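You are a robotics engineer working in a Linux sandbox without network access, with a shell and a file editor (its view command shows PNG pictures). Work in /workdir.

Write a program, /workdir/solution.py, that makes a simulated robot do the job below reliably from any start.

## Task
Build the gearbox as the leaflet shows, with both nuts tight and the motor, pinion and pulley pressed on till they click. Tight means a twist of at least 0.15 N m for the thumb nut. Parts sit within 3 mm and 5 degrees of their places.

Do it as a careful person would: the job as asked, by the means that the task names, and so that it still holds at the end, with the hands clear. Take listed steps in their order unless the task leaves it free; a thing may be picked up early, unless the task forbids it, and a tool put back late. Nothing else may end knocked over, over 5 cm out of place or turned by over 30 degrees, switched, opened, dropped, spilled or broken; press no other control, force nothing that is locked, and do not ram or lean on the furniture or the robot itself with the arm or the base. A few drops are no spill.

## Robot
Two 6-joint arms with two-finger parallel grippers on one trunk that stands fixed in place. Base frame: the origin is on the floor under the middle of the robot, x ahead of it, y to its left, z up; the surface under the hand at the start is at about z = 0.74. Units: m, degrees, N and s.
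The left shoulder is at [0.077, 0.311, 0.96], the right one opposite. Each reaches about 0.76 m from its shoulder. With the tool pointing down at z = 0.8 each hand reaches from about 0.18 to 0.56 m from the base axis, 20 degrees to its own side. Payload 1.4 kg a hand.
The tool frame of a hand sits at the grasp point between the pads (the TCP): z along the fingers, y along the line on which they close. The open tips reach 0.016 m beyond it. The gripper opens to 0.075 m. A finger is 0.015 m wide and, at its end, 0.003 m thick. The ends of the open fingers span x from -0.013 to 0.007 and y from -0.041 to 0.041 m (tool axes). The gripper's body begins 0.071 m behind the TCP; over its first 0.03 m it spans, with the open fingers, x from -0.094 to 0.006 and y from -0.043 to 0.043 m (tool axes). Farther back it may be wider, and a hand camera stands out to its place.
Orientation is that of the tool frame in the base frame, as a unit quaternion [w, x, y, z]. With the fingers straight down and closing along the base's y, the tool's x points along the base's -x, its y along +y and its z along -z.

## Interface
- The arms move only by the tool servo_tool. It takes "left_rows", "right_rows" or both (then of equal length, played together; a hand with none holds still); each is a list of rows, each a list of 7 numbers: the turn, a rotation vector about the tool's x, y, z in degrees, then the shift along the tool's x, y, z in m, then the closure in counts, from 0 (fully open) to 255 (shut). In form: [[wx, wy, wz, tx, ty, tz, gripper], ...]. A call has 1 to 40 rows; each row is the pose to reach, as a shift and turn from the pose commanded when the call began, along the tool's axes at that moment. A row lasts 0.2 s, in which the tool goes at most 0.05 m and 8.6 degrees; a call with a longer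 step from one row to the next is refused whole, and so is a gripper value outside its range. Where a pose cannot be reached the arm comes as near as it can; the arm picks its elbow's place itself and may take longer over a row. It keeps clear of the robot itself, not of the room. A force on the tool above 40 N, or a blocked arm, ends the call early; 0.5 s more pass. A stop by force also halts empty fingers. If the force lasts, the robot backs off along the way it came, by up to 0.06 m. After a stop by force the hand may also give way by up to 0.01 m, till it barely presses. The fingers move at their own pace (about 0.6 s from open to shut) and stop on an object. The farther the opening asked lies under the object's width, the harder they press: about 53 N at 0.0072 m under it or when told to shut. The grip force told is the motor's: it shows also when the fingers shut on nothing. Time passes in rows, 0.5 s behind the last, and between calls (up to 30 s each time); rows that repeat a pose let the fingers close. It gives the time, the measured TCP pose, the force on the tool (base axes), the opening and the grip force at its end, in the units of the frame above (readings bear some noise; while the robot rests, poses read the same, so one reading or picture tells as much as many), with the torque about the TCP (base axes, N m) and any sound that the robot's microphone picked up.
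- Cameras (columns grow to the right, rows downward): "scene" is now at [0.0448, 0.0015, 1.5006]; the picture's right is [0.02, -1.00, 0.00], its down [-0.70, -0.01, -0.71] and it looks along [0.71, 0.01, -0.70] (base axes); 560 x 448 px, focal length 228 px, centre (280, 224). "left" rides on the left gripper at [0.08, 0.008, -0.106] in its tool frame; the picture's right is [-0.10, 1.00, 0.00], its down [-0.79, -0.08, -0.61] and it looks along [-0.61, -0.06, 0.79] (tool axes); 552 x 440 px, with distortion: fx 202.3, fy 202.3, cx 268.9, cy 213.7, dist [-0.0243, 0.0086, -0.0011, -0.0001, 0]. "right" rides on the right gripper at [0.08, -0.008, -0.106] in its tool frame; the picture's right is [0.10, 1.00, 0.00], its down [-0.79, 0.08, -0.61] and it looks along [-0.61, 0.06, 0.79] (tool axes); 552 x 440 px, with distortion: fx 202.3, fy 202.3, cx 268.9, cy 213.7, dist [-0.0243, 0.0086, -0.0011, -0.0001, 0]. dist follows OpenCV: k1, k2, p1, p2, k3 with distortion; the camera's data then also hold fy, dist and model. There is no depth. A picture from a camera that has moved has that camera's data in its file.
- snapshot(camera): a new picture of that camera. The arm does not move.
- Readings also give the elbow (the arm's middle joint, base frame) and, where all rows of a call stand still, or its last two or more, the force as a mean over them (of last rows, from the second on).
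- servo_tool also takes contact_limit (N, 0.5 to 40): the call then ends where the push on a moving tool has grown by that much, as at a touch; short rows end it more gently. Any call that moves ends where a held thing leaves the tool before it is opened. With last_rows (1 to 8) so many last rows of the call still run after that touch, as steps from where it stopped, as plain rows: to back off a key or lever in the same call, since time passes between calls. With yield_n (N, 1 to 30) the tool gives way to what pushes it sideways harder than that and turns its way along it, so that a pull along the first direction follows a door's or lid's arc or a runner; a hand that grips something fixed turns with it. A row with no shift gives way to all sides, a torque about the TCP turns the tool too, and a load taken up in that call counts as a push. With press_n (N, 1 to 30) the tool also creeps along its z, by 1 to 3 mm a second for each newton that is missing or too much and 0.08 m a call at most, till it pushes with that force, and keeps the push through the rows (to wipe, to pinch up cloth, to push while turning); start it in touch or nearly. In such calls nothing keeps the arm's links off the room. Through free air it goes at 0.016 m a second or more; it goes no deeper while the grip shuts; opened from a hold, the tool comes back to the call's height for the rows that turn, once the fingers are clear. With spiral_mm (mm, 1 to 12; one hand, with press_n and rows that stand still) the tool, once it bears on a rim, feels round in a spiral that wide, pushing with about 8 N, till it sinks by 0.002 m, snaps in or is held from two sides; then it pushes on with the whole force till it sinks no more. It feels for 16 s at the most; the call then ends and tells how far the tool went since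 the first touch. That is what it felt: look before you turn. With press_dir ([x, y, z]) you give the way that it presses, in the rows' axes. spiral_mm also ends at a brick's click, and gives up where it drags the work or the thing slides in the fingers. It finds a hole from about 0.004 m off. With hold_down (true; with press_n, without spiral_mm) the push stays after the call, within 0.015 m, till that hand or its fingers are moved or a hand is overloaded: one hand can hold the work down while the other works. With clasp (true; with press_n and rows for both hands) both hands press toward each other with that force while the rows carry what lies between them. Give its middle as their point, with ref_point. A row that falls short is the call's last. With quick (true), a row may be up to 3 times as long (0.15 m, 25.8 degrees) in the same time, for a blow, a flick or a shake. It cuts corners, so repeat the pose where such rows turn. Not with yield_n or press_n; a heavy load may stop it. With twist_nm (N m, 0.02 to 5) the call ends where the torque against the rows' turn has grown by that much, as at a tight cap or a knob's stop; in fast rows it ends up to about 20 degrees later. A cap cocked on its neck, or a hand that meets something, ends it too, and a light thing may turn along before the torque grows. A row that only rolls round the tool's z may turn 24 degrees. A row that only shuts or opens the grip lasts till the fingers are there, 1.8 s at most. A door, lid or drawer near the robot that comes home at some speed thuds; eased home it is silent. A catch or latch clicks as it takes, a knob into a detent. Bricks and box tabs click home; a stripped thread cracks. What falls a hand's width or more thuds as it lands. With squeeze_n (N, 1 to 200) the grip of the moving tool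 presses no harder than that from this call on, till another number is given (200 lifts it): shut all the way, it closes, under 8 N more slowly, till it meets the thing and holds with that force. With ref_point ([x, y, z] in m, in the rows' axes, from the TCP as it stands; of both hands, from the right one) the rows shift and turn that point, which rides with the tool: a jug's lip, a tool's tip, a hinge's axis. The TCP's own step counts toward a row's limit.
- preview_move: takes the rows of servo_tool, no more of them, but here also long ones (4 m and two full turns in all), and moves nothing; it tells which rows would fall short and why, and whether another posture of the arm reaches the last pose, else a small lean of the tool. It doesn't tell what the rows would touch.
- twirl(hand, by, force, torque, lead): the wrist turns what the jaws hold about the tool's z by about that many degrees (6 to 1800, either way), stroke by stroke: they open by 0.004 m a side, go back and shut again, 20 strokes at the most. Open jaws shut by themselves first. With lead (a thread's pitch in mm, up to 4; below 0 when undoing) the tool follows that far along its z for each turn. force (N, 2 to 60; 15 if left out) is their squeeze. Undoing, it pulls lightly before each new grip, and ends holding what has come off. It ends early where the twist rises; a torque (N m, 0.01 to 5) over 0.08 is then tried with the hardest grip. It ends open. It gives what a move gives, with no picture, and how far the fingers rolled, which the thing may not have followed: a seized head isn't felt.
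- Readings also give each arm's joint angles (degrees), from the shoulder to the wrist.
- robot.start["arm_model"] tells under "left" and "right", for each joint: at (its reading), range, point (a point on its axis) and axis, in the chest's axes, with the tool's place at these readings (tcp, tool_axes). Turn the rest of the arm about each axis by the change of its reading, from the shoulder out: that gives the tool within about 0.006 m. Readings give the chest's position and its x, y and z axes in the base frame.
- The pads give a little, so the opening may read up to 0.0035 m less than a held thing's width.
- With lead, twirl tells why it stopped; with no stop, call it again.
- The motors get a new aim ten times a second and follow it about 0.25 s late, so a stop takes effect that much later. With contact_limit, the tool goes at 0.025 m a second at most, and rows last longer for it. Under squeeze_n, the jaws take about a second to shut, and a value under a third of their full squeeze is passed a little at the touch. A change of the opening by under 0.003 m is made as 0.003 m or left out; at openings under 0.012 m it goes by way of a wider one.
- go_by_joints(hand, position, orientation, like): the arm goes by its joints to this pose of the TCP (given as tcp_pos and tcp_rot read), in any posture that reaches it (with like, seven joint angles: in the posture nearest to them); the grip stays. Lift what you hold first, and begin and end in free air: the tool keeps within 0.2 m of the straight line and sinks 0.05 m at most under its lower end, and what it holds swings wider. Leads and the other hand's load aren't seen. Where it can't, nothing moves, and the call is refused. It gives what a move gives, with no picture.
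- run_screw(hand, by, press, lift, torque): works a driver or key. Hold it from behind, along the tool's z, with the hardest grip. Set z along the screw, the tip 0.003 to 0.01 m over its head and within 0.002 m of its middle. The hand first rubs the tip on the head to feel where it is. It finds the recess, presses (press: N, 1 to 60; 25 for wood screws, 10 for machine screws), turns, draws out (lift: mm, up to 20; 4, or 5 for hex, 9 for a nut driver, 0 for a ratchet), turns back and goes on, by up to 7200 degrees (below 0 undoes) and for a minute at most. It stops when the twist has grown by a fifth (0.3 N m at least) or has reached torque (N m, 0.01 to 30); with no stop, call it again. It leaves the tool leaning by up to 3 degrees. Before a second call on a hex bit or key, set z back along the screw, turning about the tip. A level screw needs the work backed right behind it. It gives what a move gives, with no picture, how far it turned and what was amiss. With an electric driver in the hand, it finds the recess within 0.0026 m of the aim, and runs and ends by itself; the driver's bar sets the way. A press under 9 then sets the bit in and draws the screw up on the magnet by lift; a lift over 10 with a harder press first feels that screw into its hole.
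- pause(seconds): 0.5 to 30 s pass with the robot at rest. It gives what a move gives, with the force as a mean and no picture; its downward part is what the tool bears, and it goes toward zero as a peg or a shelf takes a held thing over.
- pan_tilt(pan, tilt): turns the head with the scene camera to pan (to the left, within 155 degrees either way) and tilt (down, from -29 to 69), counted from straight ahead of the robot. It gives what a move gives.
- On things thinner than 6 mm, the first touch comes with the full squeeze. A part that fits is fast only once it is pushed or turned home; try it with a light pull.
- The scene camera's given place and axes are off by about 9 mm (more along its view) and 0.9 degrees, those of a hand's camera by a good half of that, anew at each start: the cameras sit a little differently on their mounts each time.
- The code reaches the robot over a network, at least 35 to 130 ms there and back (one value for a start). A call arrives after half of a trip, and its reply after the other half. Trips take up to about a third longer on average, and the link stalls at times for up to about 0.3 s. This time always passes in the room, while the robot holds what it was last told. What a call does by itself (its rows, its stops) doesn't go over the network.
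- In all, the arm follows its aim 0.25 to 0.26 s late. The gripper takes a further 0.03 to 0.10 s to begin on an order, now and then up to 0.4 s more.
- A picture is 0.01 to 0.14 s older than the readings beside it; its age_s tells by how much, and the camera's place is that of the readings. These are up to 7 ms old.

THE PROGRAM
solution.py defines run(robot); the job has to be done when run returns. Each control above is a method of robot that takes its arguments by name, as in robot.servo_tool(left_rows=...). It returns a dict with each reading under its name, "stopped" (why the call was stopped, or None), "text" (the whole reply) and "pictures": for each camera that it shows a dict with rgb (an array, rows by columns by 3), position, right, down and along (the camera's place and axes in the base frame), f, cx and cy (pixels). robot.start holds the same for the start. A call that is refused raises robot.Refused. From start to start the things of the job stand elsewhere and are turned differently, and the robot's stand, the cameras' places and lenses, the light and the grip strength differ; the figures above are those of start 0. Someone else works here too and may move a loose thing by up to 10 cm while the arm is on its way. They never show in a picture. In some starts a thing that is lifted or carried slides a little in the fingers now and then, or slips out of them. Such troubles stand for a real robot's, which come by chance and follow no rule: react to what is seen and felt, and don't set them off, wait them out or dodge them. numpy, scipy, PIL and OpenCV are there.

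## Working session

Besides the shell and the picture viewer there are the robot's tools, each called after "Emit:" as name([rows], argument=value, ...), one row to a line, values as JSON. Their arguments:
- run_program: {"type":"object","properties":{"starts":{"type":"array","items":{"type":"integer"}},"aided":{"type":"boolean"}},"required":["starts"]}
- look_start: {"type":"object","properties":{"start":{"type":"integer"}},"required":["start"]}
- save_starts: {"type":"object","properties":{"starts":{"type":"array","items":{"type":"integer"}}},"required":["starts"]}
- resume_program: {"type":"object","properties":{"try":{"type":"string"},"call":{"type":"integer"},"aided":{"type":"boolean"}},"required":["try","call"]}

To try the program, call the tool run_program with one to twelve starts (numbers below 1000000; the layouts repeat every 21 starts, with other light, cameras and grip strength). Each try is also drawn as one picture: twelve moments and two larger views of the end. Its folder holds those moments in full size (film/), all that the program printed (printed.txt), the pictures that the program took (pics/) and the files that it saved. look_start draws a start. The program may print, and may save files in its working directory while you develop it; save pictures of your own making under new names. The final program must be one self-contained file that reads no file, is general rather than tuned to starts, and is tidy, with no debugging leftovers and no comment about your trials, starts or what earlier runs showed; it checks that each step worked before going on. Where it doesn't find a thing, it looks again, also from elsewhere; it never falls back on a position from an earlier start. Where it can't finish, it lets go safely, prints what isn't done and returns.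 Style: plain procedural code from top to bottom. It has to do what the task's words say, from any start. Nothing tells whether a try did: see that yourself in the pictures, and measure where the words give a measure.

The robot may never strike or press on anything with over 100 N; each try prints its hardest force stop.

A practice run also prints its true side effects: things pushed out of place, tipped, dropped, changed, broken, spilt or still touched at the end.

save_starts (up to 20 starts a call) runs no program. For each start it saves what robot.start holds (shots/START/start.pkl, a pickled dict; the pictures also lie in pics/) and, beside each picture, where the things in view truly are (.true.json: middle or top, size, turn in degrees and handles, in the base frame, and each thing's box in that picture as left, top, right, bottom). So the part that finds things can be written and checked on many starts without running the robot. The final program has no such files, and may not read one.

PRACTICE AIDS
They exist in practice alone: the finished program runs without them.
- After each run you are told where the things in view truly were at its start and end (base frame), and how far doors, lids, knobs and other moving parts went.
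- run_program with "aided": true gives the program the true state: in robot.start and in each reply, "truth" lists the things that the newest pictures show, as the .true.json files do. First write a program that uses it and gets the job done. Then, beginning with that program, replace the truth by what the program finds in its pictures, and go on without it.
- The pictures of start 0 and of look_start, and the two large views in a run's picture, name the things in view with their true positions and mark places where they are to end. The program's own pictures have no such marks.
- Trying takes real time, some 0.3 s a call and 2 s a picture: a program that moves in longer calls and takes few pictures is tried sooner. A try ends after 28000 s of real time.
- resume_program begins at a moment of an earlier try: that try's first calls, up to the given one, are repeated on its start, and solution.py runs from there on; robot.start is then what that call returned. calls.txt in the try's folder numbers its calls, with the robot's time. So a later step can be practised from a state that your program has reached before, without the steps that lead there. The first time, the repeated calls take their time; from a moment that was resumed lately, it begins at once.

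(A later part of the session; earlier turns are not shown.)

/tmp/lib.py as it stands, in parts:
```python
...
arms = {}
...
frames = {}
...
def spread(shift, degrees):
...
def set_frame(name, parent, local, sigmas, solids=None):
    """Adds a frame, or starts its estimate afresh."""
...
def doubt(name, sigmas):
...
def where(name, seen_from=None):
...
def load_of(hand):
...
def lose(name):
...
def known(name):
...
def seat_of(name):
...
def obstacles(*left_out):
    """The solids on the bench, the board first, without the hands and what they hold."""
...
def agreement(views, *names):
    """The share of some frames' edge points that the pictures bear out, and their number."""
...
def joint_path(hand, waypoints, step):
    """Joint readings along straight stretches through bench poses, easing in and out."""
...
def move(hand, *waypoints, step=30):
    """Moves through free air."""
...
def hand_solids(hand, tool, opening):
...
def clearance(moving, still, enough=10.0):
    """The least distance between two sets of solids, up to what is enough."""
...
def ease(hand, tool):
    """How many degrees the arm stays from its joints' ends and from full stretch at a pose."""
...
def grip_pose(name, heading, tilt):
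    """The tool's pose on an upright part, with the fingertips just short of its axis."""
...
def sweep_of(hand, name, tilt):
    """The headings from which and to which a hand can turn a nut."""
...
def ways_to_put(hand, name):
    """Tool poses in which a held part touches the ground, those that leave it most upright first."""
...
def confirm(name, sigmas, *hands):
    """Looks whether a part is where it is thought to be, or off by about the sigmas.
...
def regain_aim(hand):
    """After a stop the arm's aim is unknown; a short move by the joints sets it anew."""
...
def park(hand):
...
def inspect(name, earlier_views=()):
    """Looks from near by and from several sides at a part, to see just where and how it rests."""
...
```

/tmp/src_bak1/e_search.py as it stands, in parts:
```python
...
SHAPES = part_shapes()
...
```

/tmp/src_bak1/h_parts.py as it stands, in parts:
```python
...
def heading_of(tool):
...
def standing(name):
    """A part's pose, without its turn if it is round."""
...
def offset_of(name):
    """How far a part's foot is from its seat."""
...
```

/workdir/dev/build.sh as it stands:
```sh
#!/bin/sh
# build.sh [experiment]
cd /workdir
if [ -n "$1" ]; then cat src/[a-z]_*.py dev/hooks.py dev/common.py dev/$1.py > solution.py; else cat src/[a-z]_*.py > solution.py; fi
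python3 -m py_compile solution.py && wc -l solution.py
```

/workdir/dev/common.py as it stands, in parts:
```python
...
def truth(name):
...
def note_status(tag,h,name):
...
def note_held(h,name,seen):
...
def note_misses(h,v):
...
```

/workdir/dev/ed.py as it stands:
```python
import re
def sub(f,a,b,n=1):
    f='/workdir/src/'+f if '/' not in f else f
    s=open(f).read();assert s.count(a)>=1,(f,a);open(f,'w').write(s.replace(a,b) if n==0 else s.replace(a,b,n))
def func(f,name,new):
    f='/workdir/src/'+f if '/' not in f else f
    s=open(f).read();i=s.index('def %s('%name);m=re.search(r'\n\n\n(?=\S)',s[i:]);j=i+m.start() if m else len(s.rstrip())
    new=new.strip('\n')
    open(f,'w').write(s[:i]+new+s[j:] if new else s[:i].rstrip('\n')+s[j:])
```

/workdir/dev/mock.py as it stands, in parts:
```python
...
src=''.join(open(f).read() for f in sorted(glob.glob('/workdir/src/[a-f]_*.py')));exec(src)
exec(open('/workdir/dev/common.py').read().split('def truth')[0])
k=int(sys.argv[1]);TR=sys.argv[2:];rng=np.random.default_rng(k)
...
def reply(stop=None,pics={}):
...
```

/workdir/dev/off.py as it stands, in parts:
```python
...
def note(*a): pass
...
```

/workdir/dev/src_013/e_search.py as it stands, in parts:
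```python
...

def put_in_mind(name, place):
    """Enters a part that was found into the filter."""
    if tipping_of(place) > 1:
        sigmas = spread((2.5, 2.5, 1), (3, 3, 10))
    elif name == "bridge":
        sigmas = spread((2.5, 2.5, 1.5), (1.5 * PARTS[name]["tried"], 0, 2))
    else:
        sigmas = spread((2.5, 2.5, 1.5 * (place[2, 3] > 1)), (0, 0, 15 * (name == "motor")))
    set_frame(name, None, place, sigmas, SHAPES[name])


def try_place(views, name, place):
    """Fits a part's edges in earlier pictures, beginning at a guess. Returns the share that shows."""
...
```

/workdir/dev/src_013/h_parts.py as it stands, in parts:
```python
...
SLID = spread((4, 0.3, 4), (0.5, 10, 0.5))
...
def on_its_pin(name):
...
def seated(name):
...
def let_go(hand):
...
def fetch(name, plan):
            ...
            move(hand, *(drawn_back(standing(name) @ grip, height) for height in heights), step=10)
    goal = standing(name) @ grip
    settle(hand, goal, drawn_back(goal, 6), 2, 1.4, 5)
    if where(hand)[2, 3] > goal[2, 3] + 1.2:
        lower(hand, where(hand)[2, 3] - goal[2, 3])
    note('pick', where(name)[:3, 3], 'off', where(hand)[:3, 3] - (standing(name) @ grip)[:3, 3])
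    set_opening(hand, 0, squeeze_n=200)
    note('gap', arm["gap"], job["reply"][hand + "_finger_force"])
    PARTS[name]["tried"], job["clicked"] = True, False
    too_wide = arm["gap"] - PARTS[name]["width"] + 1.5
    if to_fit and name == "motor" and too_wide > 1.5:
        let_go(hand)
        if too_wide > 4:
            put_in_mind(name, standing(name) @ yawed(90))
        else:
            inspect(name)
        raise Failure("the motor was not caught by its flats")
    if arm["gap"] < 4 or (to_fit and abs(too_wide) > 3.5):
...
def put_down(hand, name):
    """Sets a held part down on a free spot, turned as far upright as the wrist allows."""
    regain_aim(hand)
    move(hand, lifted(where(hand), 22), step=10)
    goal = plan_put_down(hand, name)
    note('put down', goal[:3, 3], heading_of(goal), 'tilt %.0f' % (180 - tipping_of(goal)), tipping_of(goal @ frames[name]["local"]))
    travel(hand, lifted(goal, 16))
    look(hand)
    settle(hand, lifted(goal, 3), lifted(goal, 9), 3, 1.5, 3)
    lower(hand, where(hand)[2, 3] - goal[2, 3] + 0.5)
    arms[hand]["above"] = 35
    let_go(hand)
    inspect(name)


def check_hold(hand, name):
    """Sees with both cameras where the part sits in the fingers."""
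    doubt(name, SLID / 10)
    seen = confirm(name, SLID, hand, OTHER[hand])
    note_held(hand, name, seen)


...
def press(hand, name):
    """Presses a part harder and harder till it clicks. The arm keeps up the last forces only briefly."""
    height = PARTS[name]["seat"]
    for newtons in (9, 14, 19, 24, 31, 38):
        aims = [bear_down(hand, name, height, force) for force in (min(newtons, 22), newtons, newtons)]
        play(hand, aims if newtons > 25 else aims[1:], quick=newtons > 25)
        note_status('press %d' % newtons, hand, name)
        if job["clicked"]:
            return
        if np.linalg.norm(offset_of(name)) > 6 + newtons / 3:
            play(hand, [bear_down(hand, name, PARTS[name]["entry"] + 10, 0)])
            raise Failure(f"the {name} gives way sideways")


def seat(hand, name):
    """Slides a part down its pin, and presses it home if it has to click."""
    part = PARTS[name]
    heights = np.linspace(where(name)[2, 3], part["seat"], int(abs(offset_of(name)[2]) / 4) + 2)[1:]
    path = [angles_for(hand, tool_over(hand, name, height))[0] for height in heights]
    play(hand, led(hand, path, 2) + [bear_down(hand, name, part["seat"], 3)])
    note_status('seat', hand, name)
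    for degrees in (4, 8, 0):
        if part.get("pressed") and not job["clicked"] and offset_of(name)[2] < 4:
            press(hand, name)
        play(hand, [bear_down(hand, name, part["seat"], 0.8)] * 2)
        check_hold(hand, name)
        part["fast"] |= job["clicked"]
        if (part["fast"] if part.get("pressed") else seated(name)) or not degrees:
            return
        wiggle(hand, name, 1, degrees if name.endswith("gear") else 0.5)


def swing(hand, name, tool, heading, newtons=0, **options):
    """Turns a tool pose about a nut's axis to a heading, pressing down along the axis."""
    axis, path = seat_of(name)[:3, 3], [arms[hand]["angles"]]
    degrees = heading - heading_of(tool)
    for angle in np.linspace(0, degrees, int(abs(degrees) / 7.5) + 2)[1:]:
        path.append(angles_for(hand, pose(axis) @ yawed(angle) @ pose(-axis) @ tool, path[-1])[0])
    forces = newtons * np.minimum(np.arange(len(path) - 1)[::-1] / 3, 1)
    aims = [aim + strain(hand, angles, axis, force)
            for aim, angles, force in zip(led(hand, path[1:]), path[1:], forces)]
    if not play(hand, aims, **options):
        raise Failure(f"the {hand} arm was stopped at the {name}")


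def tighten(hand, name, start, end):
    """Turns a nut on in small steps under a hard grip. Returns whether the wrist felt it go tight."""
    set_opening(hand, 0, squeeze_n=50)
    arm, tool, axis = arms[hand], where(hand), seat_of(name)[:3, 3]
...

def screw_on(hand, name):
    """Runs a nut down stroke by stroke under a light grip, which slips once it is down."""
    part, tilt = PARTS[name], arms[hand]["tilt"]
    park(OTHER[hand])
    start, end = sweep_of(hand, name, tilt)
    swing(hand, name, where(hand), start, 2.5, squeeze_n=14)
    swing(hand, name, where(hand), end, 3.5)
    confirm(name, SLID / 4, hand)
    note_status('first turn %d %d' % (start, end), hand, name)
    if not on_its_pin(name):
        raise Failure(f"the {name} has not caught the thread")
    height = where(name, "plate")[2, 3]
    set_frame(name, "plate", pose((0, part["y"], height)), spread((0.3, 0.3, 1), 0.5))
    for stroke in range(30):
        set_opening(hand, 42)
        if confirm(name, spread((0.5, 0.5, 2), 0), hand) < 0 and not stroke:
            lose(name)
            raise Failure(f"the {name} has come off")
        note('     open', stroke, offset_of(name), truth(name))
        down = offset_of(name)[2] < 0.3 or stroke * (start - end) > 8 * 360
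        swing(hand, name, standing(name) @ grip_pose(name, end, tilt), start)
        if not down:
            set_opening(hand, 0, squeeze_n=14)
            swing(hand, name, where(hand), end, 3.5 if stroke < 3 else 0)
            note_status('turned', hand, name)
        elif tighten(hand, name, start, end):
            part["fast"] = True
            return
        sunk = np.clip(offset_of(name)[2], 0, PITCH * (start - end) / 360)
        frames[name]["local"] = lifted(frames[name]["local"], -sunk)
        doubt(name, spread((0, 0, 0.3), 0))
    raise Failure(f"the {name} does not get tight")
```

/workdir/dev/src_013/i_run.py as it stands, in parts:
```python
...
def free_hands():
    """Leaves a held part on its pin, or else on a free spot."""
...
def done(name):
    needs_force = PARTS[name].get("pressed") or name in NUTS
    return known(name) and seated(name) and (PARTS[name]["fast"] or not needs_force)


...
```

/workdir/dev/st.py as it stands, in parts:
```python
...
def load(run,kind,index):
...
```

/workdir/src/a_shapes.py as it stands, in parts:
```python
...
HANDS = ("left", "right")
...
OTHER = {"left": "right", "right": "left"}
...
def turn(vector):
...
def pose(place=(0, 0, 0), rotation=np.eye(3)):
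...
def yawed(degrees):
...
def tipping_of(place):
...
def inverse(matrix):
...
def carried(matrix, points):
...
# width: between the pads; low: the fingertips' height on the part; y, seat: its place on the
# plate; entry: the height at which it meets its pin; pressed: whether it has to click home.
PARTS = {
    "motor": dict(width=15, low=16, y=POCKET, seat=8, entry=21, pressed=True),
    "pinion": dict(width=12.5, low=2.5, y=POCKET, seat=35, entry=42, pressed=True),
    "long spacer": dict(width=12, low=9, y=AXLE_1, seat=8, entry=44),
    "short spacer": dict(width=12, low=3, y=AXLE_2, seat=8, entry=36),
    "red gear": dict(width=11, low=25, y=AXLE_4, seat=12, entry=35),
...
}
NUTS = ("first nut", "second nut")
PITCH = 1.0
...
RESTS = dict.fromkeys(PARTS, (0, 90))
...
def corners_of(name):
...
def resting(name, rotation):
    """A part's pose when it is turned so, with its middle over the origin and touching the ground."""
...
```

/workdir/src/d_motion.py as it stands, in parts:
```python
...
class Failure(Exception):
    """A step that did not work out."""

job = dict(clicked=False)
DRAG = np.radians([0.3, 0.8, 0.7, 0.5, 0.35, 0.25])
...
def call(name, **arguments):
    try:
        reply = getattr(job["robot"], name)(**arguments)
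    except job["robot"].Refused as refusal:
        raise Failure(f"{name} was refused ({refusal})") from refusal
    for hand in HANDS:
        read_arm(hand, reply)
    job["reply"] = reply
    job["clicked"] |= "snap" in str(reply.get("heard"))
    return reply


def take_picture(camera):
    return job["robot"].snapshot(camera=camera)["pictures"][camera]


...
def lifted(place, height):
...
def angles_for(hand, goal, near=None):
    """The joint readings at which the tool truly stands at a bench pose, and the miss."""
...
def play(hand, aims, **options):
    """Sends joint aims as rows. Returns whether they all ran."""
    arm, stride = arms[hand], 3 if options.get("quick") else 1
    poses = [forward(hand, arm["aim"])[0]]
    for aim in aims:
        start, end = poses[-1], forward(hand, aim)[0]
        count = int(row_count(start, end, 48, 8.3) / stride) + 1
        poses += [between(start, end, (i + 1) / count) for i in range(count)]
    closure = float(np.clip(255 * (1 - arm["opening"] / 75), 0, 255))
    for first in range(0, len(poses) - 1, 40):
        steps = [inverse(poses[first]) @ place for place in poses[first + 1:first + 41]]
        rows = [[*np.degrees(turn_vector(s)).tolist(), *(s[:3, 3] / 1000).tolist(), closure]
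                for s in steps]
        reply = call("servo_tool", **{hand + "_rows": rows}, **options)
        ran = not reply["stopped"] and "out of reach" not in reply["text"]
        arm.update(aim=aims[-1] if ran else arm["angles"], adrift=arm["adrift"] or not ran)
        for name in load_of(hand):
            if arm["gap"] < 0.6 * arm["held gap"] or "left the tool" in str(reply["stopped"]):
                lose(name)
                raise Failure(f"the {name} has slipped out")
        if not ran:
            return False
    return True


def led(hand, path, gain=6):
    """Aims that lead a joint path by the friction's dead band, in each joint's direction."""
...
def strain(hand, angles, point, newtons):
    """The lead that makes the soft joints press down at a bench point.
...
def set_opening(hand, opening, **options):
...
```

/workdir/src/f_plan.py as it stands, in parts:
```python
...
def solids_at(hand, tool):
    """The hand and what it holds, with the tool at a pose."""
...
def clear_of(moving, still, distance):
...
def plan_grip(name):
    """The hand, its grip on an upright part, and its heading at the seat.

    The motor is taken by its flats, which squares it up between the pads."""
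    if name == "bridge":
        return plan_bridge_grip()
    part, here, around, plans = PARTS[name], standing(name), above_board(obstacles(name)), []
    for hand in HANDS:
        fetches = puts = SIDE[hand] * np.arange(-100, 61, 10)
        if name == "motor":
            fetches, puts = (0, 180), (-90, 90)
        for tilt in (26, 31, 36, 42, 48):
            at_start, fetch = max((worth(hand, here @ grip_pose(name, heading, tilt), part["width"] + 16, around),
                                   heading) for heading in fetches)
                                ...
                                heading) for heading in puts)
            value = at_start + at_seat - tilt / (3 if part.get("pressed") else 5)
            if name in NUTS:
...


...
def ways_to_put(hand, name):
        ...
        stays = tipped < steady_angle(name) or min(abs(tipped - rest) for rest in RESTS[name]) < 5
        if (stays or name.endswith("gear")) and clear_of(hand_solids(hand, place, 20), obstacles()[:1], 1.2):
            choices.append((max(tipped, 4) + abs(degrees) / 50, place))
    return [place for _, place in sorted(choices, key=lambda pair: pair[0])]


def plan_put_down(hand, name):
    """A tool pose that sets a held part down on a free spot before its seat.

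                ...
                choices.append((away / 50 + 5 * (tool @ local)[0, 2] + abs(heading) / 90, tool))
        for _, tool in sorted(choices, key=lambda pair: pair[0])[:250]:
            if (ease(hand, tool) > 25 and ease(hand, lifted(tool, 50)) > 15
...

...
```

```bash
cd /workdir/dev; python3 - <<'E'
from ed import *
func('h_parts.py','swing','''
def swing(hand, name, tool, heading, newtons=0, **options):
    """Turns a tool pose about a nut's axis to a heading, pressing down along the axis.

    Returns whether the fingers slipped round the nut."""
    axis, path = seat_of(name)[:3, 3], [arms[hand]["angles"]]
    degrees = heading - heading_of(tool)
    for angle in np.linspace(0, degrees, int(abs(degrees) / 7.5) + 2)[1:]:
        path.append(angles_for(hand, pose(axis) @ yawed(angle) @ pose(-axis) @ tool, path[-1])[0])
    forces = newtons * np.minimum(np.arange(len(path) - 1)[::-1] / 3, 1)
    aims = [aim + strain(hand, angles, axis, force)
            for aim, angles, force in zip(led(hand, path[1:]), path[1:], forces)]
    if not play(hand, aims, **options) and not slipped():
        raise Failure(f"the {hand} arm was stopped at the {name}")
    return slipped()
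''')
func('h_parts.py','tighten','''
def tighten(hand, name, degrees):
    """Turns a nut on in small steps under a hard grip. Returns whether the wrist felt it go tight.

    The joints' friction shows in the twist, so it has to be well above what the nut needs."""
    set_opening(hand, 0, squeeze_n=200)
    arm, tool, axis = arms[hand], where(hand), seat_of(name)[:3, 3]
    lead, angles, twists = arm["aim"] - arm["angles"], arm["angles"], [0] * 10
    for angle in range(4, degrees + 1, 4):
        before, angles = angles, angles_for(hand, pose(axis) @ yawed(-angle) @ pose(-axis) @ tool, angles)[0]
        lead = np.clip(lead + 6 * (angles - before), *arm["drag"])
        if not play(hand, [angles + lead]) and not slipped():
            raise Failure(f"the {hand} arm was stopped at the {name}")
        note_status('tighten %d head %.1f' % (angle, heading_of(where(hand))), hand, name)
        twists.append(job["reply"][hand + "_moment"][2])
        if np.mean(twists[-3:]) > 0.45 or np.mean(twists[-10:]) > 0.32:
            return True
    return False


def catch_thread(hand, name, start, end):
    """Turns a nut back under a light push, so that it drops into the thread, and then on."""
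    swing(hand, name, where(hand), start, 2.5, squeeze_n=14)
    swing(hand, name, where(hand), end, 3.5)
    confirm(name, SLID / 4, hand)
    note_status('first turn %d %d' % (start, end), hand, name)
    if not on_its_pin(name):
        raise Failure(f"the {name} has not caught the thread")
''')
func('h_parts.py','screw_on','''
def screw_on(hand, name):
    """Runs a nut down stroke by stroke under a light grip, which slips once it is down."""
    part, tilt, stuck = PARTS[name], arms[hand]["tilt"], False
    park(OTHER[hand])
    start, end = sweep_of(hand, name, tilt)
    if offset_of(name)[2] > 3:
        catch_thread(hand, name, start, end)
    height = where(name, "plate")[2, 3]
    set_frame(name, "plate", pose((0, part["y"], height)), spread((0.3, 0.3, 1), 0.5))
    for stroke in range(30):
        set_opening(hand, 42)
        if confirm(name, spread((0.5, 0.5, 2), 0), hand) < 0 and not stroke:
            lose(name)
            raise Failure(f"the {name} has come off")
        note('     open', stroke, offset_of(name), truth(name))
        swing(hand, name, standing(name) @ grip_pose(name, heading_of(where(hand)), tilt), start)
        if stuck or offset_of(name)[2] < 0.3 or stroke * (start - end) > 8 * 360:
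            part["fast"], stuck = tighten(hand, name, start - end), False
            if part["fast"]:
                return
        else:
            set_opening(hand, 0, squeeze_n=14)
            stuck = swing(hand, name, where(hand), end, 3.5 if stroke < 3 else 0)
            note_status('turned', hand, name)
        sunk = np.clip(offset_of(name)[2], 0, PITCH * (start - end) / 360)
        frames[name]["local"] = lifted(frames[name]["local"], -sunk)
        doubt(name, spread((0, 0, 0.3), 0))
    raise Failure(f"the {name} does not get tight")
''')
sub('d_motion.py','''or "left the tool" in str(reply["stopped"]):''','or slipped():')
sub('d_motion.py','''def take_picture(''','''def slipped():
    return "left the tool" in str(job["reply"]["stopped"])


def take_picture(''')
E
grep -h "tighten" ../runs/013_start1[2-6]/dev.txt | sed -E 's/.*tighten ([0-9]+) .*M \[[^,]*, [^,]*, ([^]]*)\].*/\1:\2/' | tr '\n' ' ' | sed 's/ 4:/\n4:/g' | sed -E 's/[0-9]+://g'; echo;  grep -n "nut" ../runs/013_start17/dev.txt | cut -c1-210 | sed -n '1,60p'
```

```text
0.07 0.06 0.04 0.1 0.09 0.06 0.11 0.07 0.12 0.1 0.08 0.05 0.04 0.05 0.04 0.04 0.03 0.1 0.06 0.05 0.03 0.09 0.09 0.11 0.09 0.06 0.13 0.11 0.06 0.11 0.08 0.04 0.11 0.17 0.04 0.09
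0.17 0.44
0.07 0.01 0.04 0.05 0.04 0.09 0.11 0.07 0.08 0.05 0.07 0.13 0.13 0.08 0.07 0.12 0.05 0.09 0.1 0.1 0.1 0.1 0.03 0.1 0.07 0.04 0.05 0.09 0.04 0.11
0.1 0.12 0.14 0.16 0.32 0.34 0.38 0.39 0.38 0.48
0.05 -0.01 0.06 0.07 0.09 0.11 0.08 0.13 0.01 0.1 0.1 0.09 0.08 0.07 0.07 0.1 0.12 0.11 0.11 0.1 0.01 0.13 0.11 0.1 0.07 0.06 0.08 0.07 0.05 0.1 0.1 0.12 0.06 0.15 0.17 0.17
0.26 0.22 0.33 0.34 0.4 0.28 0.26 0.39 0.39 0.23 0.18 0.36 0.37 0.52
0.07 0.11 0.08 0.07 0.09 0.11 0.1 0.1 0.08 0.08 0.07 0.11 0.1 0.1 0.13 0.11 0.13 0.11 0.04 0.13 0.12 0.1 0.09 0.07 0.11 0.09 0.1 0.05 0.07 0.12
0.1 0.07 0.12 0.16 0.14 0.27 0.23 0.26 0.31 0.38 0.43
0.27 0.42 0.32 0.42 0.47
0.09 0.08 0.05 0.07 0.07 0.09 0.09 0.05 0.1 0.11 0.06 0.11 0.07 0.05 0.1 0.06 0.06 0.06 0.12 0.05 0.12 0.05 0.1 0.05 0.05 0.1 0.08 0.05 0.05 0.03
0.1 0.07 0.08 0.07 0.13 0.24 0.16 0.23 0.38 0.42 0.45
0.24 0.22 0.25 0.37 0.32 0.14 0.18 0.31 0.33 0.44
0.04 0.07 0.05 0.06 0.03 0.06 0.06 0.04 0.0 0.05 0.05 0.04 0.04 0.08 0.11 0.07 0.07 0.09 0.06 0.1 0.09 0.03 0.1 0.1 0.16 0.06 0.06 0.03 0.07 0.04 0.05 0.04
0.08 0.06 0.13 0.08 0.03 0.12 0.09 0.08 0.08 0.05 0.1 0.09 0.07 0.12 0.09 0.1 0.1 0.05 0.12 0.07 0.12 0.12 0.09 0.09 0.23 0.15 0.03 0.26 0.25 0.2 0.24 0.22
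0.15 0.21 0.28 0.37 0.4 0.49
0.11 0.13 0.09 0.17 0.32 0.14 0.24 0.28 0.28 0.48
0.19 0.34 0.33 0.48 
8:[15 22 78]    seek first nut [('0.58', 0, [-36.0, -170.0, 7.0])]
10:[15 22 79]    seek second nut [('0.53', 0, [-97.0, -170.0, 7.0])]
232:[289 512 2427] ===== first nut left tilt 48 -39.99999999999999 -20 True
273:[381 758 4122]    refit ('left',) first nut 0.53 73 [ 0.68 72.  ] [ 0.35  0.08 -0.08]
282:[394 774 4234] LEFT first nut 1 [ 0.1  -0.07  0.04] [-0.02 -0.32] fast True err [-0.47 -0.8   0.04] tilt 0 yaw -96.0
284:[394 774 4237] ===== second nut right tilt 31 29.999999999999996 20 True
287:[398 786 4262]    refit ('right',) second nut 0.68 73 [ 0.66 73.  ] [-0.18 -0.14  0.  ]
288:[400 789 4269]    refit ('right',) second nut 0.69 77 [ 0.71 76.  ] [-0.08 -0.22  0.  ]
296:[407 800 4311]    refit ('right', 'left') second nut 0.61 73 [ 0.69 74.  ] [-0.1   0.15  0.14]
302:[411 809 4348] FAILURE the second nut has slipped out 
303:[423 829 4401]    seek second nut [('0.24', 0, [-17.0, -75.0, 60.0]), ('0.19', 90, [-11.0, -78.0, 65.0]), ('0.20', 90, [-9.0, -78.0, 65.0]), ('0.24', 180, [-17.0, -75.0, 60.0]), ('-0.00', 0, [-11.0, -84.0, 
304:[426 842 4427]       unseen left [('second nut', 0.32, 61.0)]
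305:[429 856 4454]       unseen right [('second nut', 0.28, 97.0)]
306:[431 860 4464]       unseen right [('second nut', 0.08, 90.0)]
307:[431 860 4466]    seek second nut [('0.32', 0, [-10.0, -76.0, 60.0]), ('0.40', 90, [-10.0, -78.0, 65.0]), ('0.37', 90, [-12.0, -76.0, 65.0]), ('0.28', 180, [-8.0, -75.0, 60.0]), ('0.17', 0, [-12.0, -84.0, 6
308:[431 860 4467]    try second nut 0.40 0.77 tip 90 yaw 130 [ -9.85 -77.46  65.05] err [ 0.15 -0.46  0.05] tilt 90 yaw -145.0
309:[431 860 4469]    try second nut 0.37 0.57 tip 89 yaw 46 [-12.18 -74.49  64.86] err [-2.18  2.51 -0.14] tilt 90 yaw -145.0
310:[431 860 4470]    try second nut 0.32 0.40 tip 0 yaw -0 [ -9.77 -77.84  60.84] err [ 0.23 -0.84 -4.16] tilt 90 yaw -145.0
311:[431 860 4471]    try second nut 0.28 0.29 tip 177 yaw -179 [ -8.57 -80.2   62.21] err [ 1.43 -3.2  -2.79] tilt 90 yaw -145.0
312:[431 860 4471] inspect second nut 7 True [ -9.85 -77.46  65.05] tip 90 yaw 130 err [ 0.15 -0.46  0.05] tilt 90 yaw -145.0
314:[431 860 4472] ===== second nut left tilt 52 -53.91042747435608 None False
322:[451 922 4654]    seek second nut [('0.68', 0, [-101.0, -79.0, 7.0]), ('0.41', 90, [-103.0, -79.0, 12.0]), ('0.41', 90, [-105.0, -78.0, 12.0]), ('0.63', 180, [-101.0, -79.0, 7.0]), ('-0.59', 0, [-8.0, -88.0
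323:[451 922 4655]    try second nut 0.68 0.62 tip 0 yaw -0 [-100.6   -78.74    7.  ] err [-0.6   0.26 -0.  ] tilt 0 yaw -176.0
324:[451 922 4656]    try second nut 0.63 0.74 tip 179 yaw 177 [-100.49  -79.05   10.35] err [-0.49 -0.05  3.35] tilt 0 yaw -176.0
325:[451 922 4656] inspect second nut 3 True [-100.49  -79.05   10.35] tip 179 yaw 177 err [-0.49 -0.05  3.35] tilt 0 yaw -176.0
327:[451 922 4659] ===== second nut left tilt 52 -19.717032518707924 None False
328:[454 939 4689]    refit ('left',) second nut 0.68 73 [ 0.69 75.  ] [ 0.5  -0.31 -0.  ]
329:[456 942 4697]    refit ('left',) second nut 0.48 77 [ 0.58 78.  ] [ 2.9  -1.22  0.01]
333:[458 946 4718] FAILURE there is no room to put the second nut down 
334:[459 952 4744] FAILURE there is no room to put the second nut down 
335:[460 957 4766] FAILURE there is no room to put the second nut down 
336:[461 962 4786] FAILURE there is no room to put the second nut down 
337:[462 967 4804] FAILURE there is no room to put the second nut down 
338:[463 971 4817] FAILURE there is no room to put the second nut down 
339:[464 974 4831] FAILURE there is no room to put the second nut down 
340:[465 978 4845] FAILURE there is no room to put the second nut down 
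341:[466 982 4860] FAILURE there is no room to put the second nut down 
342:[467 985 4876] FAILURE there is no room to put the second nut down 
```

```bash
cd /workdir/dev; python3 - <<'E'
from ed import *
func('e_search.py','put_in_mind','''
def put_in_mind(name, place):
    """Enters a part that was found into the filter. On the bare board its height is known."""
    aloft = carried(place, corners_of(name))[:, 2].min() > 1
    if tipping_of(place) > 1:
        sigmas = spread((2.5, 2.5, 0.3 + aloft), (1.5 + 1.5 * aloft, 1.5 + 1.5 * aloft, 10))
    elif name == "bridge":
        sigmas = spread((2.5, 2.5, 1.5), (1.5 * PARTS[name]["tried"], 0, 2))
    else:
        sigmas = spread((2.5, 2.5, 1.5 * aloft), (0, 0, 15 * (name == "motor")))
    set_frame(name, None, place, sigmas, SHAPES[name])
''')
E
cat > s19.py <<'E'
from st import *
off.travel=lambda *a,**k:0
i,a=load('013_start17','inspect',440);print(i,a)
for h in HANDS: arms[h]['aligned']=True
inspect('second nut')
i,a=load('013_start17','put_down',457);print(i,a);h,n=a
print(frames[n]['local'],tipping_of(where(n)),where(n)[:3,3])
tool,local=where(h),frames[n]['local']
for degrees in range(-111,112,3):
    rotation = (yawed(-heading_of(tool)) @ tool)[:3, :3] @ turn((0, np.radians(degrees), 0))
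    tipped = tipping_of(rotation @ local[:3, :3]);place = resting(n, rotation @ local[:3, :3]) @ inverse(local)
    if min(abs(tipped - rest) for rest in RESTS[n]) < 8: print(degrees,tipped.round(),clearance(hand_solids(h,place,20),obstacles()[:1]).round(1))
print(len(ways_to_put(h,n)))
for p in ways_to_put(h,n): print([int(ease(h,pose((-100,y,0))@yawed(hd)@p)) for y in(-80,80,160) for hd in (-120,-90,-45,0,45,90)])
E
python3 s19.py
```

```text
444 ('second nut',)
      seek second nut [('0.68', 0, [-101.0, -79.0, 7.0]), ('0.41', 90, [-103.0, -79.0, 12.0]), ('0.41', 90, [-105.0, -78.0, 12.0]), ('0.63', 180, [-101.0, -79.0, 7.0]), ('-0.59', 0, [-8.0, -88.0, 60.0])]
      try second nut 0.68 0.64 tip 0 yaw -0 [-100.61  -78.76    7.  ] err [-0.61  0.24 -0.  ] tilt 0 yaw -176.0
      try second nut 0.63 0.26 tip 179 yaw 173 [-99.11 -83.17   7.  ] err [ 0.89 -4.17  0.  ] tilt 0 yaw -176.0
   inspect second nut 3 True [-100.61  -78.76    7.  ] tip 0 yaw -0 err [-0.61  0.24 -0.  ] tilt 0 yaw -176.0
457 ('left', 'second nut')
[[-0.61 -0.19  0.77 -3.6 ]
 [ 0.28 -0.96 -0.01 -0.02]
 [ 0.74  0.21  0.63  6.89]
 [ 0.    0.    0.    1.  ]] 178.84912583193739 [-100.63  -79.01   17.38]
-96 83.0 -12.5
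-93 86.0 -12.5
-90 89.0 -12.2
-87 92.0 -11.9
-84 95.0 -12.5
-81 98.0 -12.3
-6 173.0 -5.5
-3 176.0 -3.5
0 179.0 0.4
3 178.0 0.6
6 175.0 1.2
9 172.0 1.7
84 97.0 5.3
87 94.0 4.9
90 91.0 1.5
93 88.0 -4.5
96 85.0 -10.3
99 82.0 -12.4
2
[-90, -90, -90, -90, -90, -54, 51, -90, -90, -90, -47, 47, 73, 19, -90, -90, -52, 70]
[-90, -90, -90, -90, -90, -53, 52, -90, -90, -90, -22, 44, 72, 32, -90, -90, -28, 69]
```

```bash
cd /workdir/dev; python3 - <<'E'
from ed import *
sub('f_plan.py','''        if (stays or name.endswith("gear")) and clear_of(hand_solids(hand, place, 20), obstacles()[:1], 1.2):
            choices.append((max(tipped, 4) + abs(degrees) / 50, place))
''','''        short = 1.2 - clearance(hand_solids(hand, place, 20), obstacles()[:1], 1.2)
        if (stays or name.endswith("gear")) and short < 2.5:
            choices.append((max(tipped, 4) + abs(degrees) / 50 + 4 * short, lifted(place, short)))
''')
sub('f_plan.py','''sorted(choices, key=lambda pair: pair[0])[:250]:''','''sorted(choices, key=lambda pair: pair[0]):''')
sub('h_parts.py','''    regain_aim(hand)
    move(hand, lifted(where(hand), 22), step=10)
    goal = plan_put_down(hand, name)
''','''    goal = plan_put_down(hand, name)
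    regain_aim(hand)
    move(hand, lifted(where(hand), 22), step=10)
''')
func('i_run.py','finish','''
def sink_till_touch(hand):
    lowest = min(carried(place, shape["corners"])[:, 2].min() for _, place, shape in solids_at(hand, where(hand)))
    play(hand, led(hand, joint_path(hand, [lifted(where(hand), -lowest)], 10)), contact_limit=6)


def finish():
    """Lets go of what is held, if need be right below the hand, and takes the hands away."""
    try:
        free_hands()
    except Failure as failure:
        print(f"At the end: {failure}.")
    for hand in HANDS:
        try:
            if arms[hand]["opening"] == 0:
                sink_till_touch(hand)
                let_go(hand)
            park(hand)
        except Failure as failure:
            print(f"At the end: {failure}.")
''')
E
cat > s19.py <<'E'
from st import *
i,a=load('013_start17','put_down',457);print(i,a);h,n=a
t=time.time();g=plan_put_down(h,n);print(g[:3,3],heading_of(g),tipping_of(g@frames[n]['local']),(g@frames[n]['local'])[:3,2],time.time()-t)
E
python3 s19.py; cd ..; sh dev/build.sh x7; grep -n "note_fit" dev/common.py dev/hooks.py; cat dev/common.py | cut -c1-220 | head -16
```

```text
457 ('left', 'second nut')
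[-100.05   88.44   19.72] 90.00000000000006 91.12402833314687 [ 0.01 -1.   -0.02] 1.926255702972412
2067 solution.py
TRUE={'blue gear':(-85,245,0),'white gear':(-3,245,0),'yellow gear':(79,245,0),'motor':(-95,165,0),'pinion':(-35,165,8),'long spacer':(25,165,0),'short spacer':(85,165,0),'bridge':(100,2.5,10),
 'first nut':(-95,-170,0),'second nut':(-35,-170,0),'first sleeve':(25,-170,0),'second sleeve':(85,-170,0),'red gear':(-85,-245,0),'pulley':(10,-245,0)}
TN={'blue gear':'blue double gear','white gear':'white double gear','yellow gear':'yellow double gear','motor':'gearbox motor','pinion':'pinion gear','bridge':'bridge bar','first nut':'thumb nut','second nut':'thumb nut'
def truth(name):
    c=carried(where(name),(0,0,height_of(name)/2))
    ts=[(np.array(t['centre'])*1000-(550,25,765),t['tilt'],t['yaw']) for t in job.get('truth',[]) if t['name']==TN.get(name,name)]
    if not ts: return ''
    t=min(ts,key=lambda t:np.linalg.norm(t[0]-c))
    return 'err %s tilt %s yaw %s'%(c-t[0],t[1],t[2])
def lean_of(name): return np.degrees(where(name)[:2,2])
def note_status(tag,h,name):
    r=job['reply'];note('   '+tag,offset_of(name),'F',r[h+'_ft_force'],'M',r[h+'_moment'],'lead',np.degrees(arms[h]['aim']-arms[h]['angles']),'gap %.1f'%arms[h]['gap'],r[h+'_finger_force'])
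def note_held(h,name,seen):
    note('   held',seen,offset_of(name),'tilt',lean_of(name),'yaw %.1f'%heading_of(where(name)),'in hand',frames[name]['local'][:3,3],'%.1f'%np.degrees(np.arctan2(-frames[name]['local'][0,2],-frames[name]['local'][2,2]))
def note_misses(h,v):
    bad=[(n,*np.round(agreement([v],n),2).tolist()) for n in PARTS if frames[n]['solids'] and agreement([v],n)[1]>=12 and agreement([v],n)[0]<.35]
```

```bash
cd /workdir/dev; grep -h HEARD ../runs/01[23]_start*/dev.txt | sed -E 's/^\[[^]]*\] //' | sort | uniq -c; grep -h "press [0-9]\|HEARD\|===== pulley" ../runs/013_start1[2-6]/dev.txt | grep -A7 "===== pulley" | cut -c1-170; python3 -m pyflakes --version; python3 -m pycodestyle --version
```

```text
     23 HEARD snap
      2 HEARD thud
[583 1118 6258] ===== pulley right tilt 36 29.999999999999996 60 True
[602 1156 6425]    press 9 [-0.66 -3.38  0.01] F [2.9, 0.8, 9.7] M [0.0, -0.17, 0.0] lead [ 0.06  3.75  1.64  4.72  1.   -0.06] gap 34.9 57.1
[603 1157 6436]    press 14 [-1.94 -4.45 -1.77] F [-0.9, -0.8, 12.8] M [0.06, -0.22, -0.03] lead [0.09 5.54 3.   6.99 1.88 0.1 ] gap 34.9 57.6
[604 1158 6446]    press 19 [-2.28 -3.94 -2.32] F [0.6, -0.9, 19.5] M [0.03, -0.22, -0.05] lead [0.53 7.16 4.01 7.   1.68 0.18] gap 34.9 57.2
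[605 1159 6460]    press 24 [-3.48 -3.96 -4.06] F [-3.0, -4.1, 22.8] M [0.09, -0.34, 0.03] lead [0.96 8.75 4.97 7.2  1.71 0.15] gap 34.9 56.8
[606 1159 6476] HEARD snap
[606 1160 6476]    press 31 [-0.38 -0.62  0.09] F [2.7, 0.7, 4.7] M [-0.05, -0.03, -0.02] lead [0. 0. 0. 0. 0. 0.] gap 34.9 56.4
[36 98 307]    press 9 [0.23 0.56 0.51] F [4.6, -1.1, 9.3] M [0.04, 0.03, 0.01] lead [ 0.07  3.26  1.41  1.39  1.58 -0.11] gap 13.8 56.9
--
[588 1125 6461] ===== pulley right tilt 31 29.999999999999996 50 True
[606 1161 6630]    press 9 [-1.31 -2.11 -0.81] F [-2.4, -1.8, 8.1] M [0.0, -0.04, 0.01] lead [0.03 3.15 2.34 3.55 0.46 0.06] gap 34.8 57.0
[607 1162 6647]    press 14 [-3.81 -2.23 -2.61] F [-4.8, -3.8, 12.0] M [0.09, -0.1, 0.03] lead [-0.07  5.23  2.96  6.03  0.93  0.09] gap 34.8 57.0
[608 1163 6661]    press 19 [-4.11 -1.64 -4.02] F [0.7, -1.4, 17.0] M [0.05, 0.0, 0.09] lead [0.03 6.96 3.75 7.17 0.95 0.03] gap 34.8 57.7
[609 1164 6676]    press 24 [-5.16 -1.85 -6.02] F [-2.6, -2.2, 21.1] M [-0.02, -0.06, -0.02] lead [0.31 8.35 4.96 6.79 0.98 0.11] gap 34.8 57.1
[610 1164 6700] HEARD snap
[610 1166 6700]    press 31 [-0.88 -0.44 -0.67] F [0.3, -1.1, 3.1] M [-0.01, 0.01, 0.01] lead [0. 0. 0. 0. 0. 0.] gap 34.8 56.9
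[39 99 352]    press 9 [-1.56  2.13  1.04] F [-0.1, 0.9, 9.9] M [-0.05, -0.05, 0.01] lead [-0.08  3.5   1.99  0.87  2.4  -0.02] gap 13.9 55.6
--
[716 1550 7996] ===== pulley right tilt 31 29.999999999999996 50 True
[731 1580 8181]    press 9 [-0.62 -1.97 -0.84] F [-5.4, -2.1, 7.6] M [0.03, -0.12, -0.04] lead [-0.    2.76  3.26  2.6   0.4  -0.06] gap 34.7 55.1
[732 1581 8195]    press 14 [-2.56 -1.82 -2.56] F [-3.3, -1.4, 13.2] M [0.08, -0.13, 0.04] lead [-0.1   4.53  4.5   4.69  0.91 -0.02] gap 34.7 55.1
[733 1581 8209] HEARD snap
[733 1582 8209]    press 19 [-3.27 -1.51 -4.56] F [1.9, -0.5, 18.9] M [0.01, -0.04, 0.02] lead [ 0.01  6.38  4.96  6.11  0.95 -0.07] gap 34.7 55.5
[39 102 341]    press 9 [-1.25  1.39 -0.23] F [-6.1, 1.8, 7.8] M [-0.04, 0.01, 0.06] lead [ 0.01  3.09  1.7   0.83  1.37 -0.02] gap 13.7 58.6
[40 103 352]    press 14 [-1.68  1.02 -1.66] F [0.2, 0.8, 14.3] M [0.0, 0.19, -0.02] lead [-0.08  5.36  1.39  2.65  2.1  -0.17] gap 13.7 57.6
[41 103 362] HEARD snap
--
[573 1090 6016] ===== pulley right tilt 31 29.999999999999996 60 True
[591 1126 6229]    press 9 [-0.57 -1.64 -1.75] F [-0.3, 0.1, 7.2] M [-0.03, 0.03, -0.06] lead [ 0.08  2.93  2.25  3.54  1.15 -0.05] gap 34.7 58.5
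[592 1127 6243]    press 14 [-2.28 -1.18 -3.79] F [1.1, 0.7, 13.3] M [-0.01, 0.04, -0.02] lead [-0.06  4.62  3.42  5.58  1.82  0.02] gap 34.7 58.2
[593 1127 6257] HEARD snap
[593 1128 6257]    press 19 [-3.22 -2.4  -6.99] F [-3.7, -2.1, 16.6] M [0.03, -0.08, -0.01] lead [0.04 6.05 4.85 7.43 2.56 0.03] gap 34.7 58.4
[38 99 320]    press 9 [-0.1   1.09  0.56] F [-5.0, 1.8, 8.1] M [0.01, -0.08, -0.01] lead [ 0.03  2.76  2.44  0.41  1.31 -0.07] gap 13.7 59.1
[39 100 330]    press 14 [-0.78  1.9  -0.69] F [-6.4, 3.3, 11.4] M [0.02, -0.09, -0.01] lead [ 0.06  4.98  2.37  1.73  2.08 -0.05] gap 13.7 58.5
[40 101 341]    press 19 [-1.67  2.25 -1.87] F [-4.1, 1.2, 17.8] M [0.01, -0.16, -0.06] lead [-0.01  6.34  4.03  1.73  2.74 -0.1 ] gap 13.7 58.8
--
[518 1053 5574] ===== pulley right tilt 31 29.999999999999996 60 True
[549 1106 5907]    press 9 [-1.1  -0.96 -0.45] F [0.5, 0.2, 8.9] M [0.02, 0.05, 0.01] lead [0.05 3.02 2.34 3.4  1.12 0.07] gap 34.8 59.1
[550 1107 5919]    press 14 [-2.87 -0.99 -2.33] F [-2.8, -2.2, 12.0] M [0.06, 0.03, 0.03] lead [-0.03  4.58  3.92  4.97  1.81  0.1 ] gap 34.8 58.7
[551 1107 5933] HEARD snap
[551 1108 5933]    press 19 [-4.15 -0.64 -4.84] F [0.0, -0.6, 17.9] M [0.12, -0.02, 0.05] lead [-0.17  6.19  5.18  7.04  2.3  -0.08] gap 34.8 59.3
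python3.13: No module named pyflakes
python3.13: No module named pycodestyle
```

```bash
cd /workdir/dev; python3 - <<'E'
from ed import *
sub('d_motion.py','job = dict(clicked=False)','job = {}')
sub('d_motion.py','''    job["clicked"] |= "snap" in str(reply.get("heard"))
''','''    for held in load_of("left") + load_of("right"):
        PARTS[held]["fast"] |= held in PRESSED and "snap" in str(reply.get("heard"))
''')
sub('a_shapes.py',', pressed=True)',')',0)
sub('a_shapes.py','''# plate; entry: the height at which it meets its pin; pressed: whether it has to click home.''','''# plate; entry: the height at which it meets its pin. The order is the leaflet's.''')
sub('a_shapes.py','''NUTS = ("first nut", "second nut")''','''PRESSED = ("motor", "pinion", "pulley")
NUTS = ("first nut", "second nut")''')
sub('f_plan.py','3 if part.get("pressed") else 5','3 if name in PRESSED else 5')
sub('h_parts.py','''    PARTS[name]["tried"], job["clicked"] = True, False
''','''    PARTS[name].update(tried=True, fast=PARTS[name]["fast"] and seated(name))
''')
sub('h_parts.py','''        if job["clicked"]:
            return''','''        if PARTS[name]["fast"]:
            return''')
sub('h_parts.py','''if part.get("pressed") and not job["clicked"] and offset_of''','''if name in PRESSED and not part["fast"] and offset_of''')
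sub('h_parts.py','''        part["fast"] |= job["clicked"]
''','')
sub('h_parts.py','''(part["fast"] if part.get("pressed") else seated(name))''','''(part["fast"] if name in PRESSED else seated(name))''')
sub('i_run.py','''    needs_force = PARTS[name].get("pressed") or name in NUTS
    return known(name) and seated(name) and (PARTS[name]["fast"] or not needs_force)''','''    return known(name) and seated(name) and (PARTS[name]["fast"] or name not in PRESSED + NUTS)''')
sub('h_parts.py','''    seen = confirm(name, SLID, hand, OTHER[hand])
    note_held(hand, name, seen)''','''    confirm(name, SLID, hand, OTHER[hand])
    note_held(hand, name, [agreement([v], name) for v in job["views"][-2:]])''')
E
grep -n 'pressed"\|clicked' ../src/*.py
cat >> common.py <<'E'
def note_fit(h,deg,share,surprise,fing):
    if deg>.1 or share<.62 or surprise>3.5 or fing: note('      fit',h,deg,'%.2f %.1f'%(share,surprise),np.round(fing,2))
E
python3 - <<'E'
import sys;sys.path.insert(0,'/workdir/dev')
from ed import *
sub('/workdir/dev/common.py','def note_misses(h,v):\n','def note_misses(h,v):\n    job["views"]=job.get("views",[])[-1:]+[v]*v["sound"]\n')
sub('/workdir/dev/common.py',"note('   held',seen,","note('   held',np.round(seen,2).tolist(),")
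E
cd ..; sh dev/build.sh x7; export OMP_NUM_THREADS=1; cd dev; (timeout 570 python3 mock.py 14 "topple:first nut" "move:white gear:(-60,200,0)" > /tmp/o1 2>&1 & timeout 570 python3 mock.py 17 "flip:second nut:(-90,-60,0)" "slide:pinion" > /tmp/o2 2>&1; wait); cat /tmp/o1 /tmp/o2 | cut -c1-400
```

```text
2070 solution.py
Traceback (most recent call last):
  File "/workdir/dev/mock.py", line 141, in <module>
    t=time.time();G['run'](R());print('clock %.0f real %.0f'%(S['clock'],time.time()-t))
                  ~~~~~~~~^^^^^
  File "/workdir/solution.py", line 2068, in run
    try: _run(robot)
         ~~~~^^^^^^^
  File "/workdir/solution.py", line 2005, in run
    survey(undisturbed=True)
    ~~~~~~^^^^^^^^^^^^^^^^^^
  File "/workdir/solution.py", line 1609, in survey
    views += sound_looks(hand)
             ~~~~~~~~~~~^^^^^^
  File "/workdir/solution.py", line 1457, in sound_looks
    return [view for view in map(look, hands) if view["sound"]]
                             ~~~^^^^^^^^^^^^^
  File "/workdir/solution.py", line 1452, in look
    note_misses(hand, view)
    ~~~~~~~~~~~^^^^^^^^^^^^
  File "/workdir/solution.py", line 2051, in note_misses
    job["views"]=job.get("views",[])[-1:]+[v]*v["sound"]
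                                          ~~~^~~~~~~~~~~
TypeError: can't multiply sequence by non-int of type 'numpy.bool'
Traceback (most recent call last):
  File "/workdir/dev/mock.py", line 141, in <module>
    t=time.time();G['run'](R());print('clock %.0f real %.0f'%(S['clock'],time.time()-t))
                  ~~~~~~~~^^^^^
  File "/workdir/solution.py", line 2068, in run
    try: _run(robot)
         ~~~~^^^^^^^
  File "/workdir/solution.py", line 2005, in run
    survey(undisturbed=True)
    ~~~~~~^^^^^^^^^^^^^^^^^^
  File "/workdir/solution.py", line 1609, in survey
    views += sound_looks(hand)
             ~~~~~~~~~~~^^^^^^
  File "/workdir/solution.py", line 1457, in sound_looks
    return [view for view in map(look, hands) if view["sound"]]
                             ~~~^^^^^^^^^^^^^
  File "/workdir/solution.py", line 1452, in look
    note_misses(hand, view)
    ~~~~~~~~~~~^^^^^^^^^^^^
  File "/workdir/solution.py", line 2051, in note_misses
    job["views"]=job.get("views",[])[-1:]+[v]*v["sound"]
                                          ~~~^~~~~~~~~~~
TypeError: can't multiply sequence by non-int of type 'numpy.bool'
```

```bash
cd /workdir; sed -i 's/\[v\]\*v\["sound"\]/[v]*int(v["sound"])/' dev/common.py; sh dev/build.sh x7; export OMP_NUM_THREADS=1; cd dev; (timeout 570 python3 mock.py 14 "topple:first nut" "move:white gear:(-60,200,0)" > /tmp/o1 2>&1 & timeout 570 python3 mock.py 17 "flip:second nut:(-90,-60,0)" "slide:pinion" > /tmp/o2 2>&1; wait); cat /tmp/o1 /tmp/o2 | cut -c1-500
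```

```text
2070 solution.py
Not done: motor, pinion, long spacer, short spacer, red gear, blue gear, yellow gear, white gear, first sleeve, second sleeve, bridge, first nut, second nut, pulley.
clock 505 real 137
blue gear [-80. 258. -11.]; white gear [  2. 204. -27.]; yellow gear [ 84. 230. -19.]; motor [0. 0. 0.]; pinion [-30. 100. -27.]; long spacer [ 30. 124.  -8.]; short spacer [ 90. 150.  -8.]; bridge [105.   0. -38.]; first nut [-90. -80. -53.]; second nut [-30. -80. -53.]; first sleeve [ 30. -80.  -8.]; second sleeve [ 90. -80.  -8.]; red gear [ -80. -202.  -12.]; pulley [  15. -202.  -54.]; Not done: motor, pinion, long spacer, short spacer, red gear, blue gear, yellow gear, white gear, first sl
clock 508 real 134
blue gear [-80. 258. -11.]; white gear [  2. 204. -27.]; yellow gear [ 84. 230. -19.]; motor [0. 0. 0.]; pinion [-30. 100. -27.]; long spacer [ 30. 124.  -8.]; short spacer [ 90. 150.  -8.]; bridge [105.   0. -38.]; first nut [-90. -80. -53.]; second nut [-30. -80. -53.]; first sleeve [ 30. -80.  -8.]; second sleeve [ 90. -80.  -8.]; red gear [ -80. -202.  -12.]; pulley [  15. -202.  -54.]; 
```

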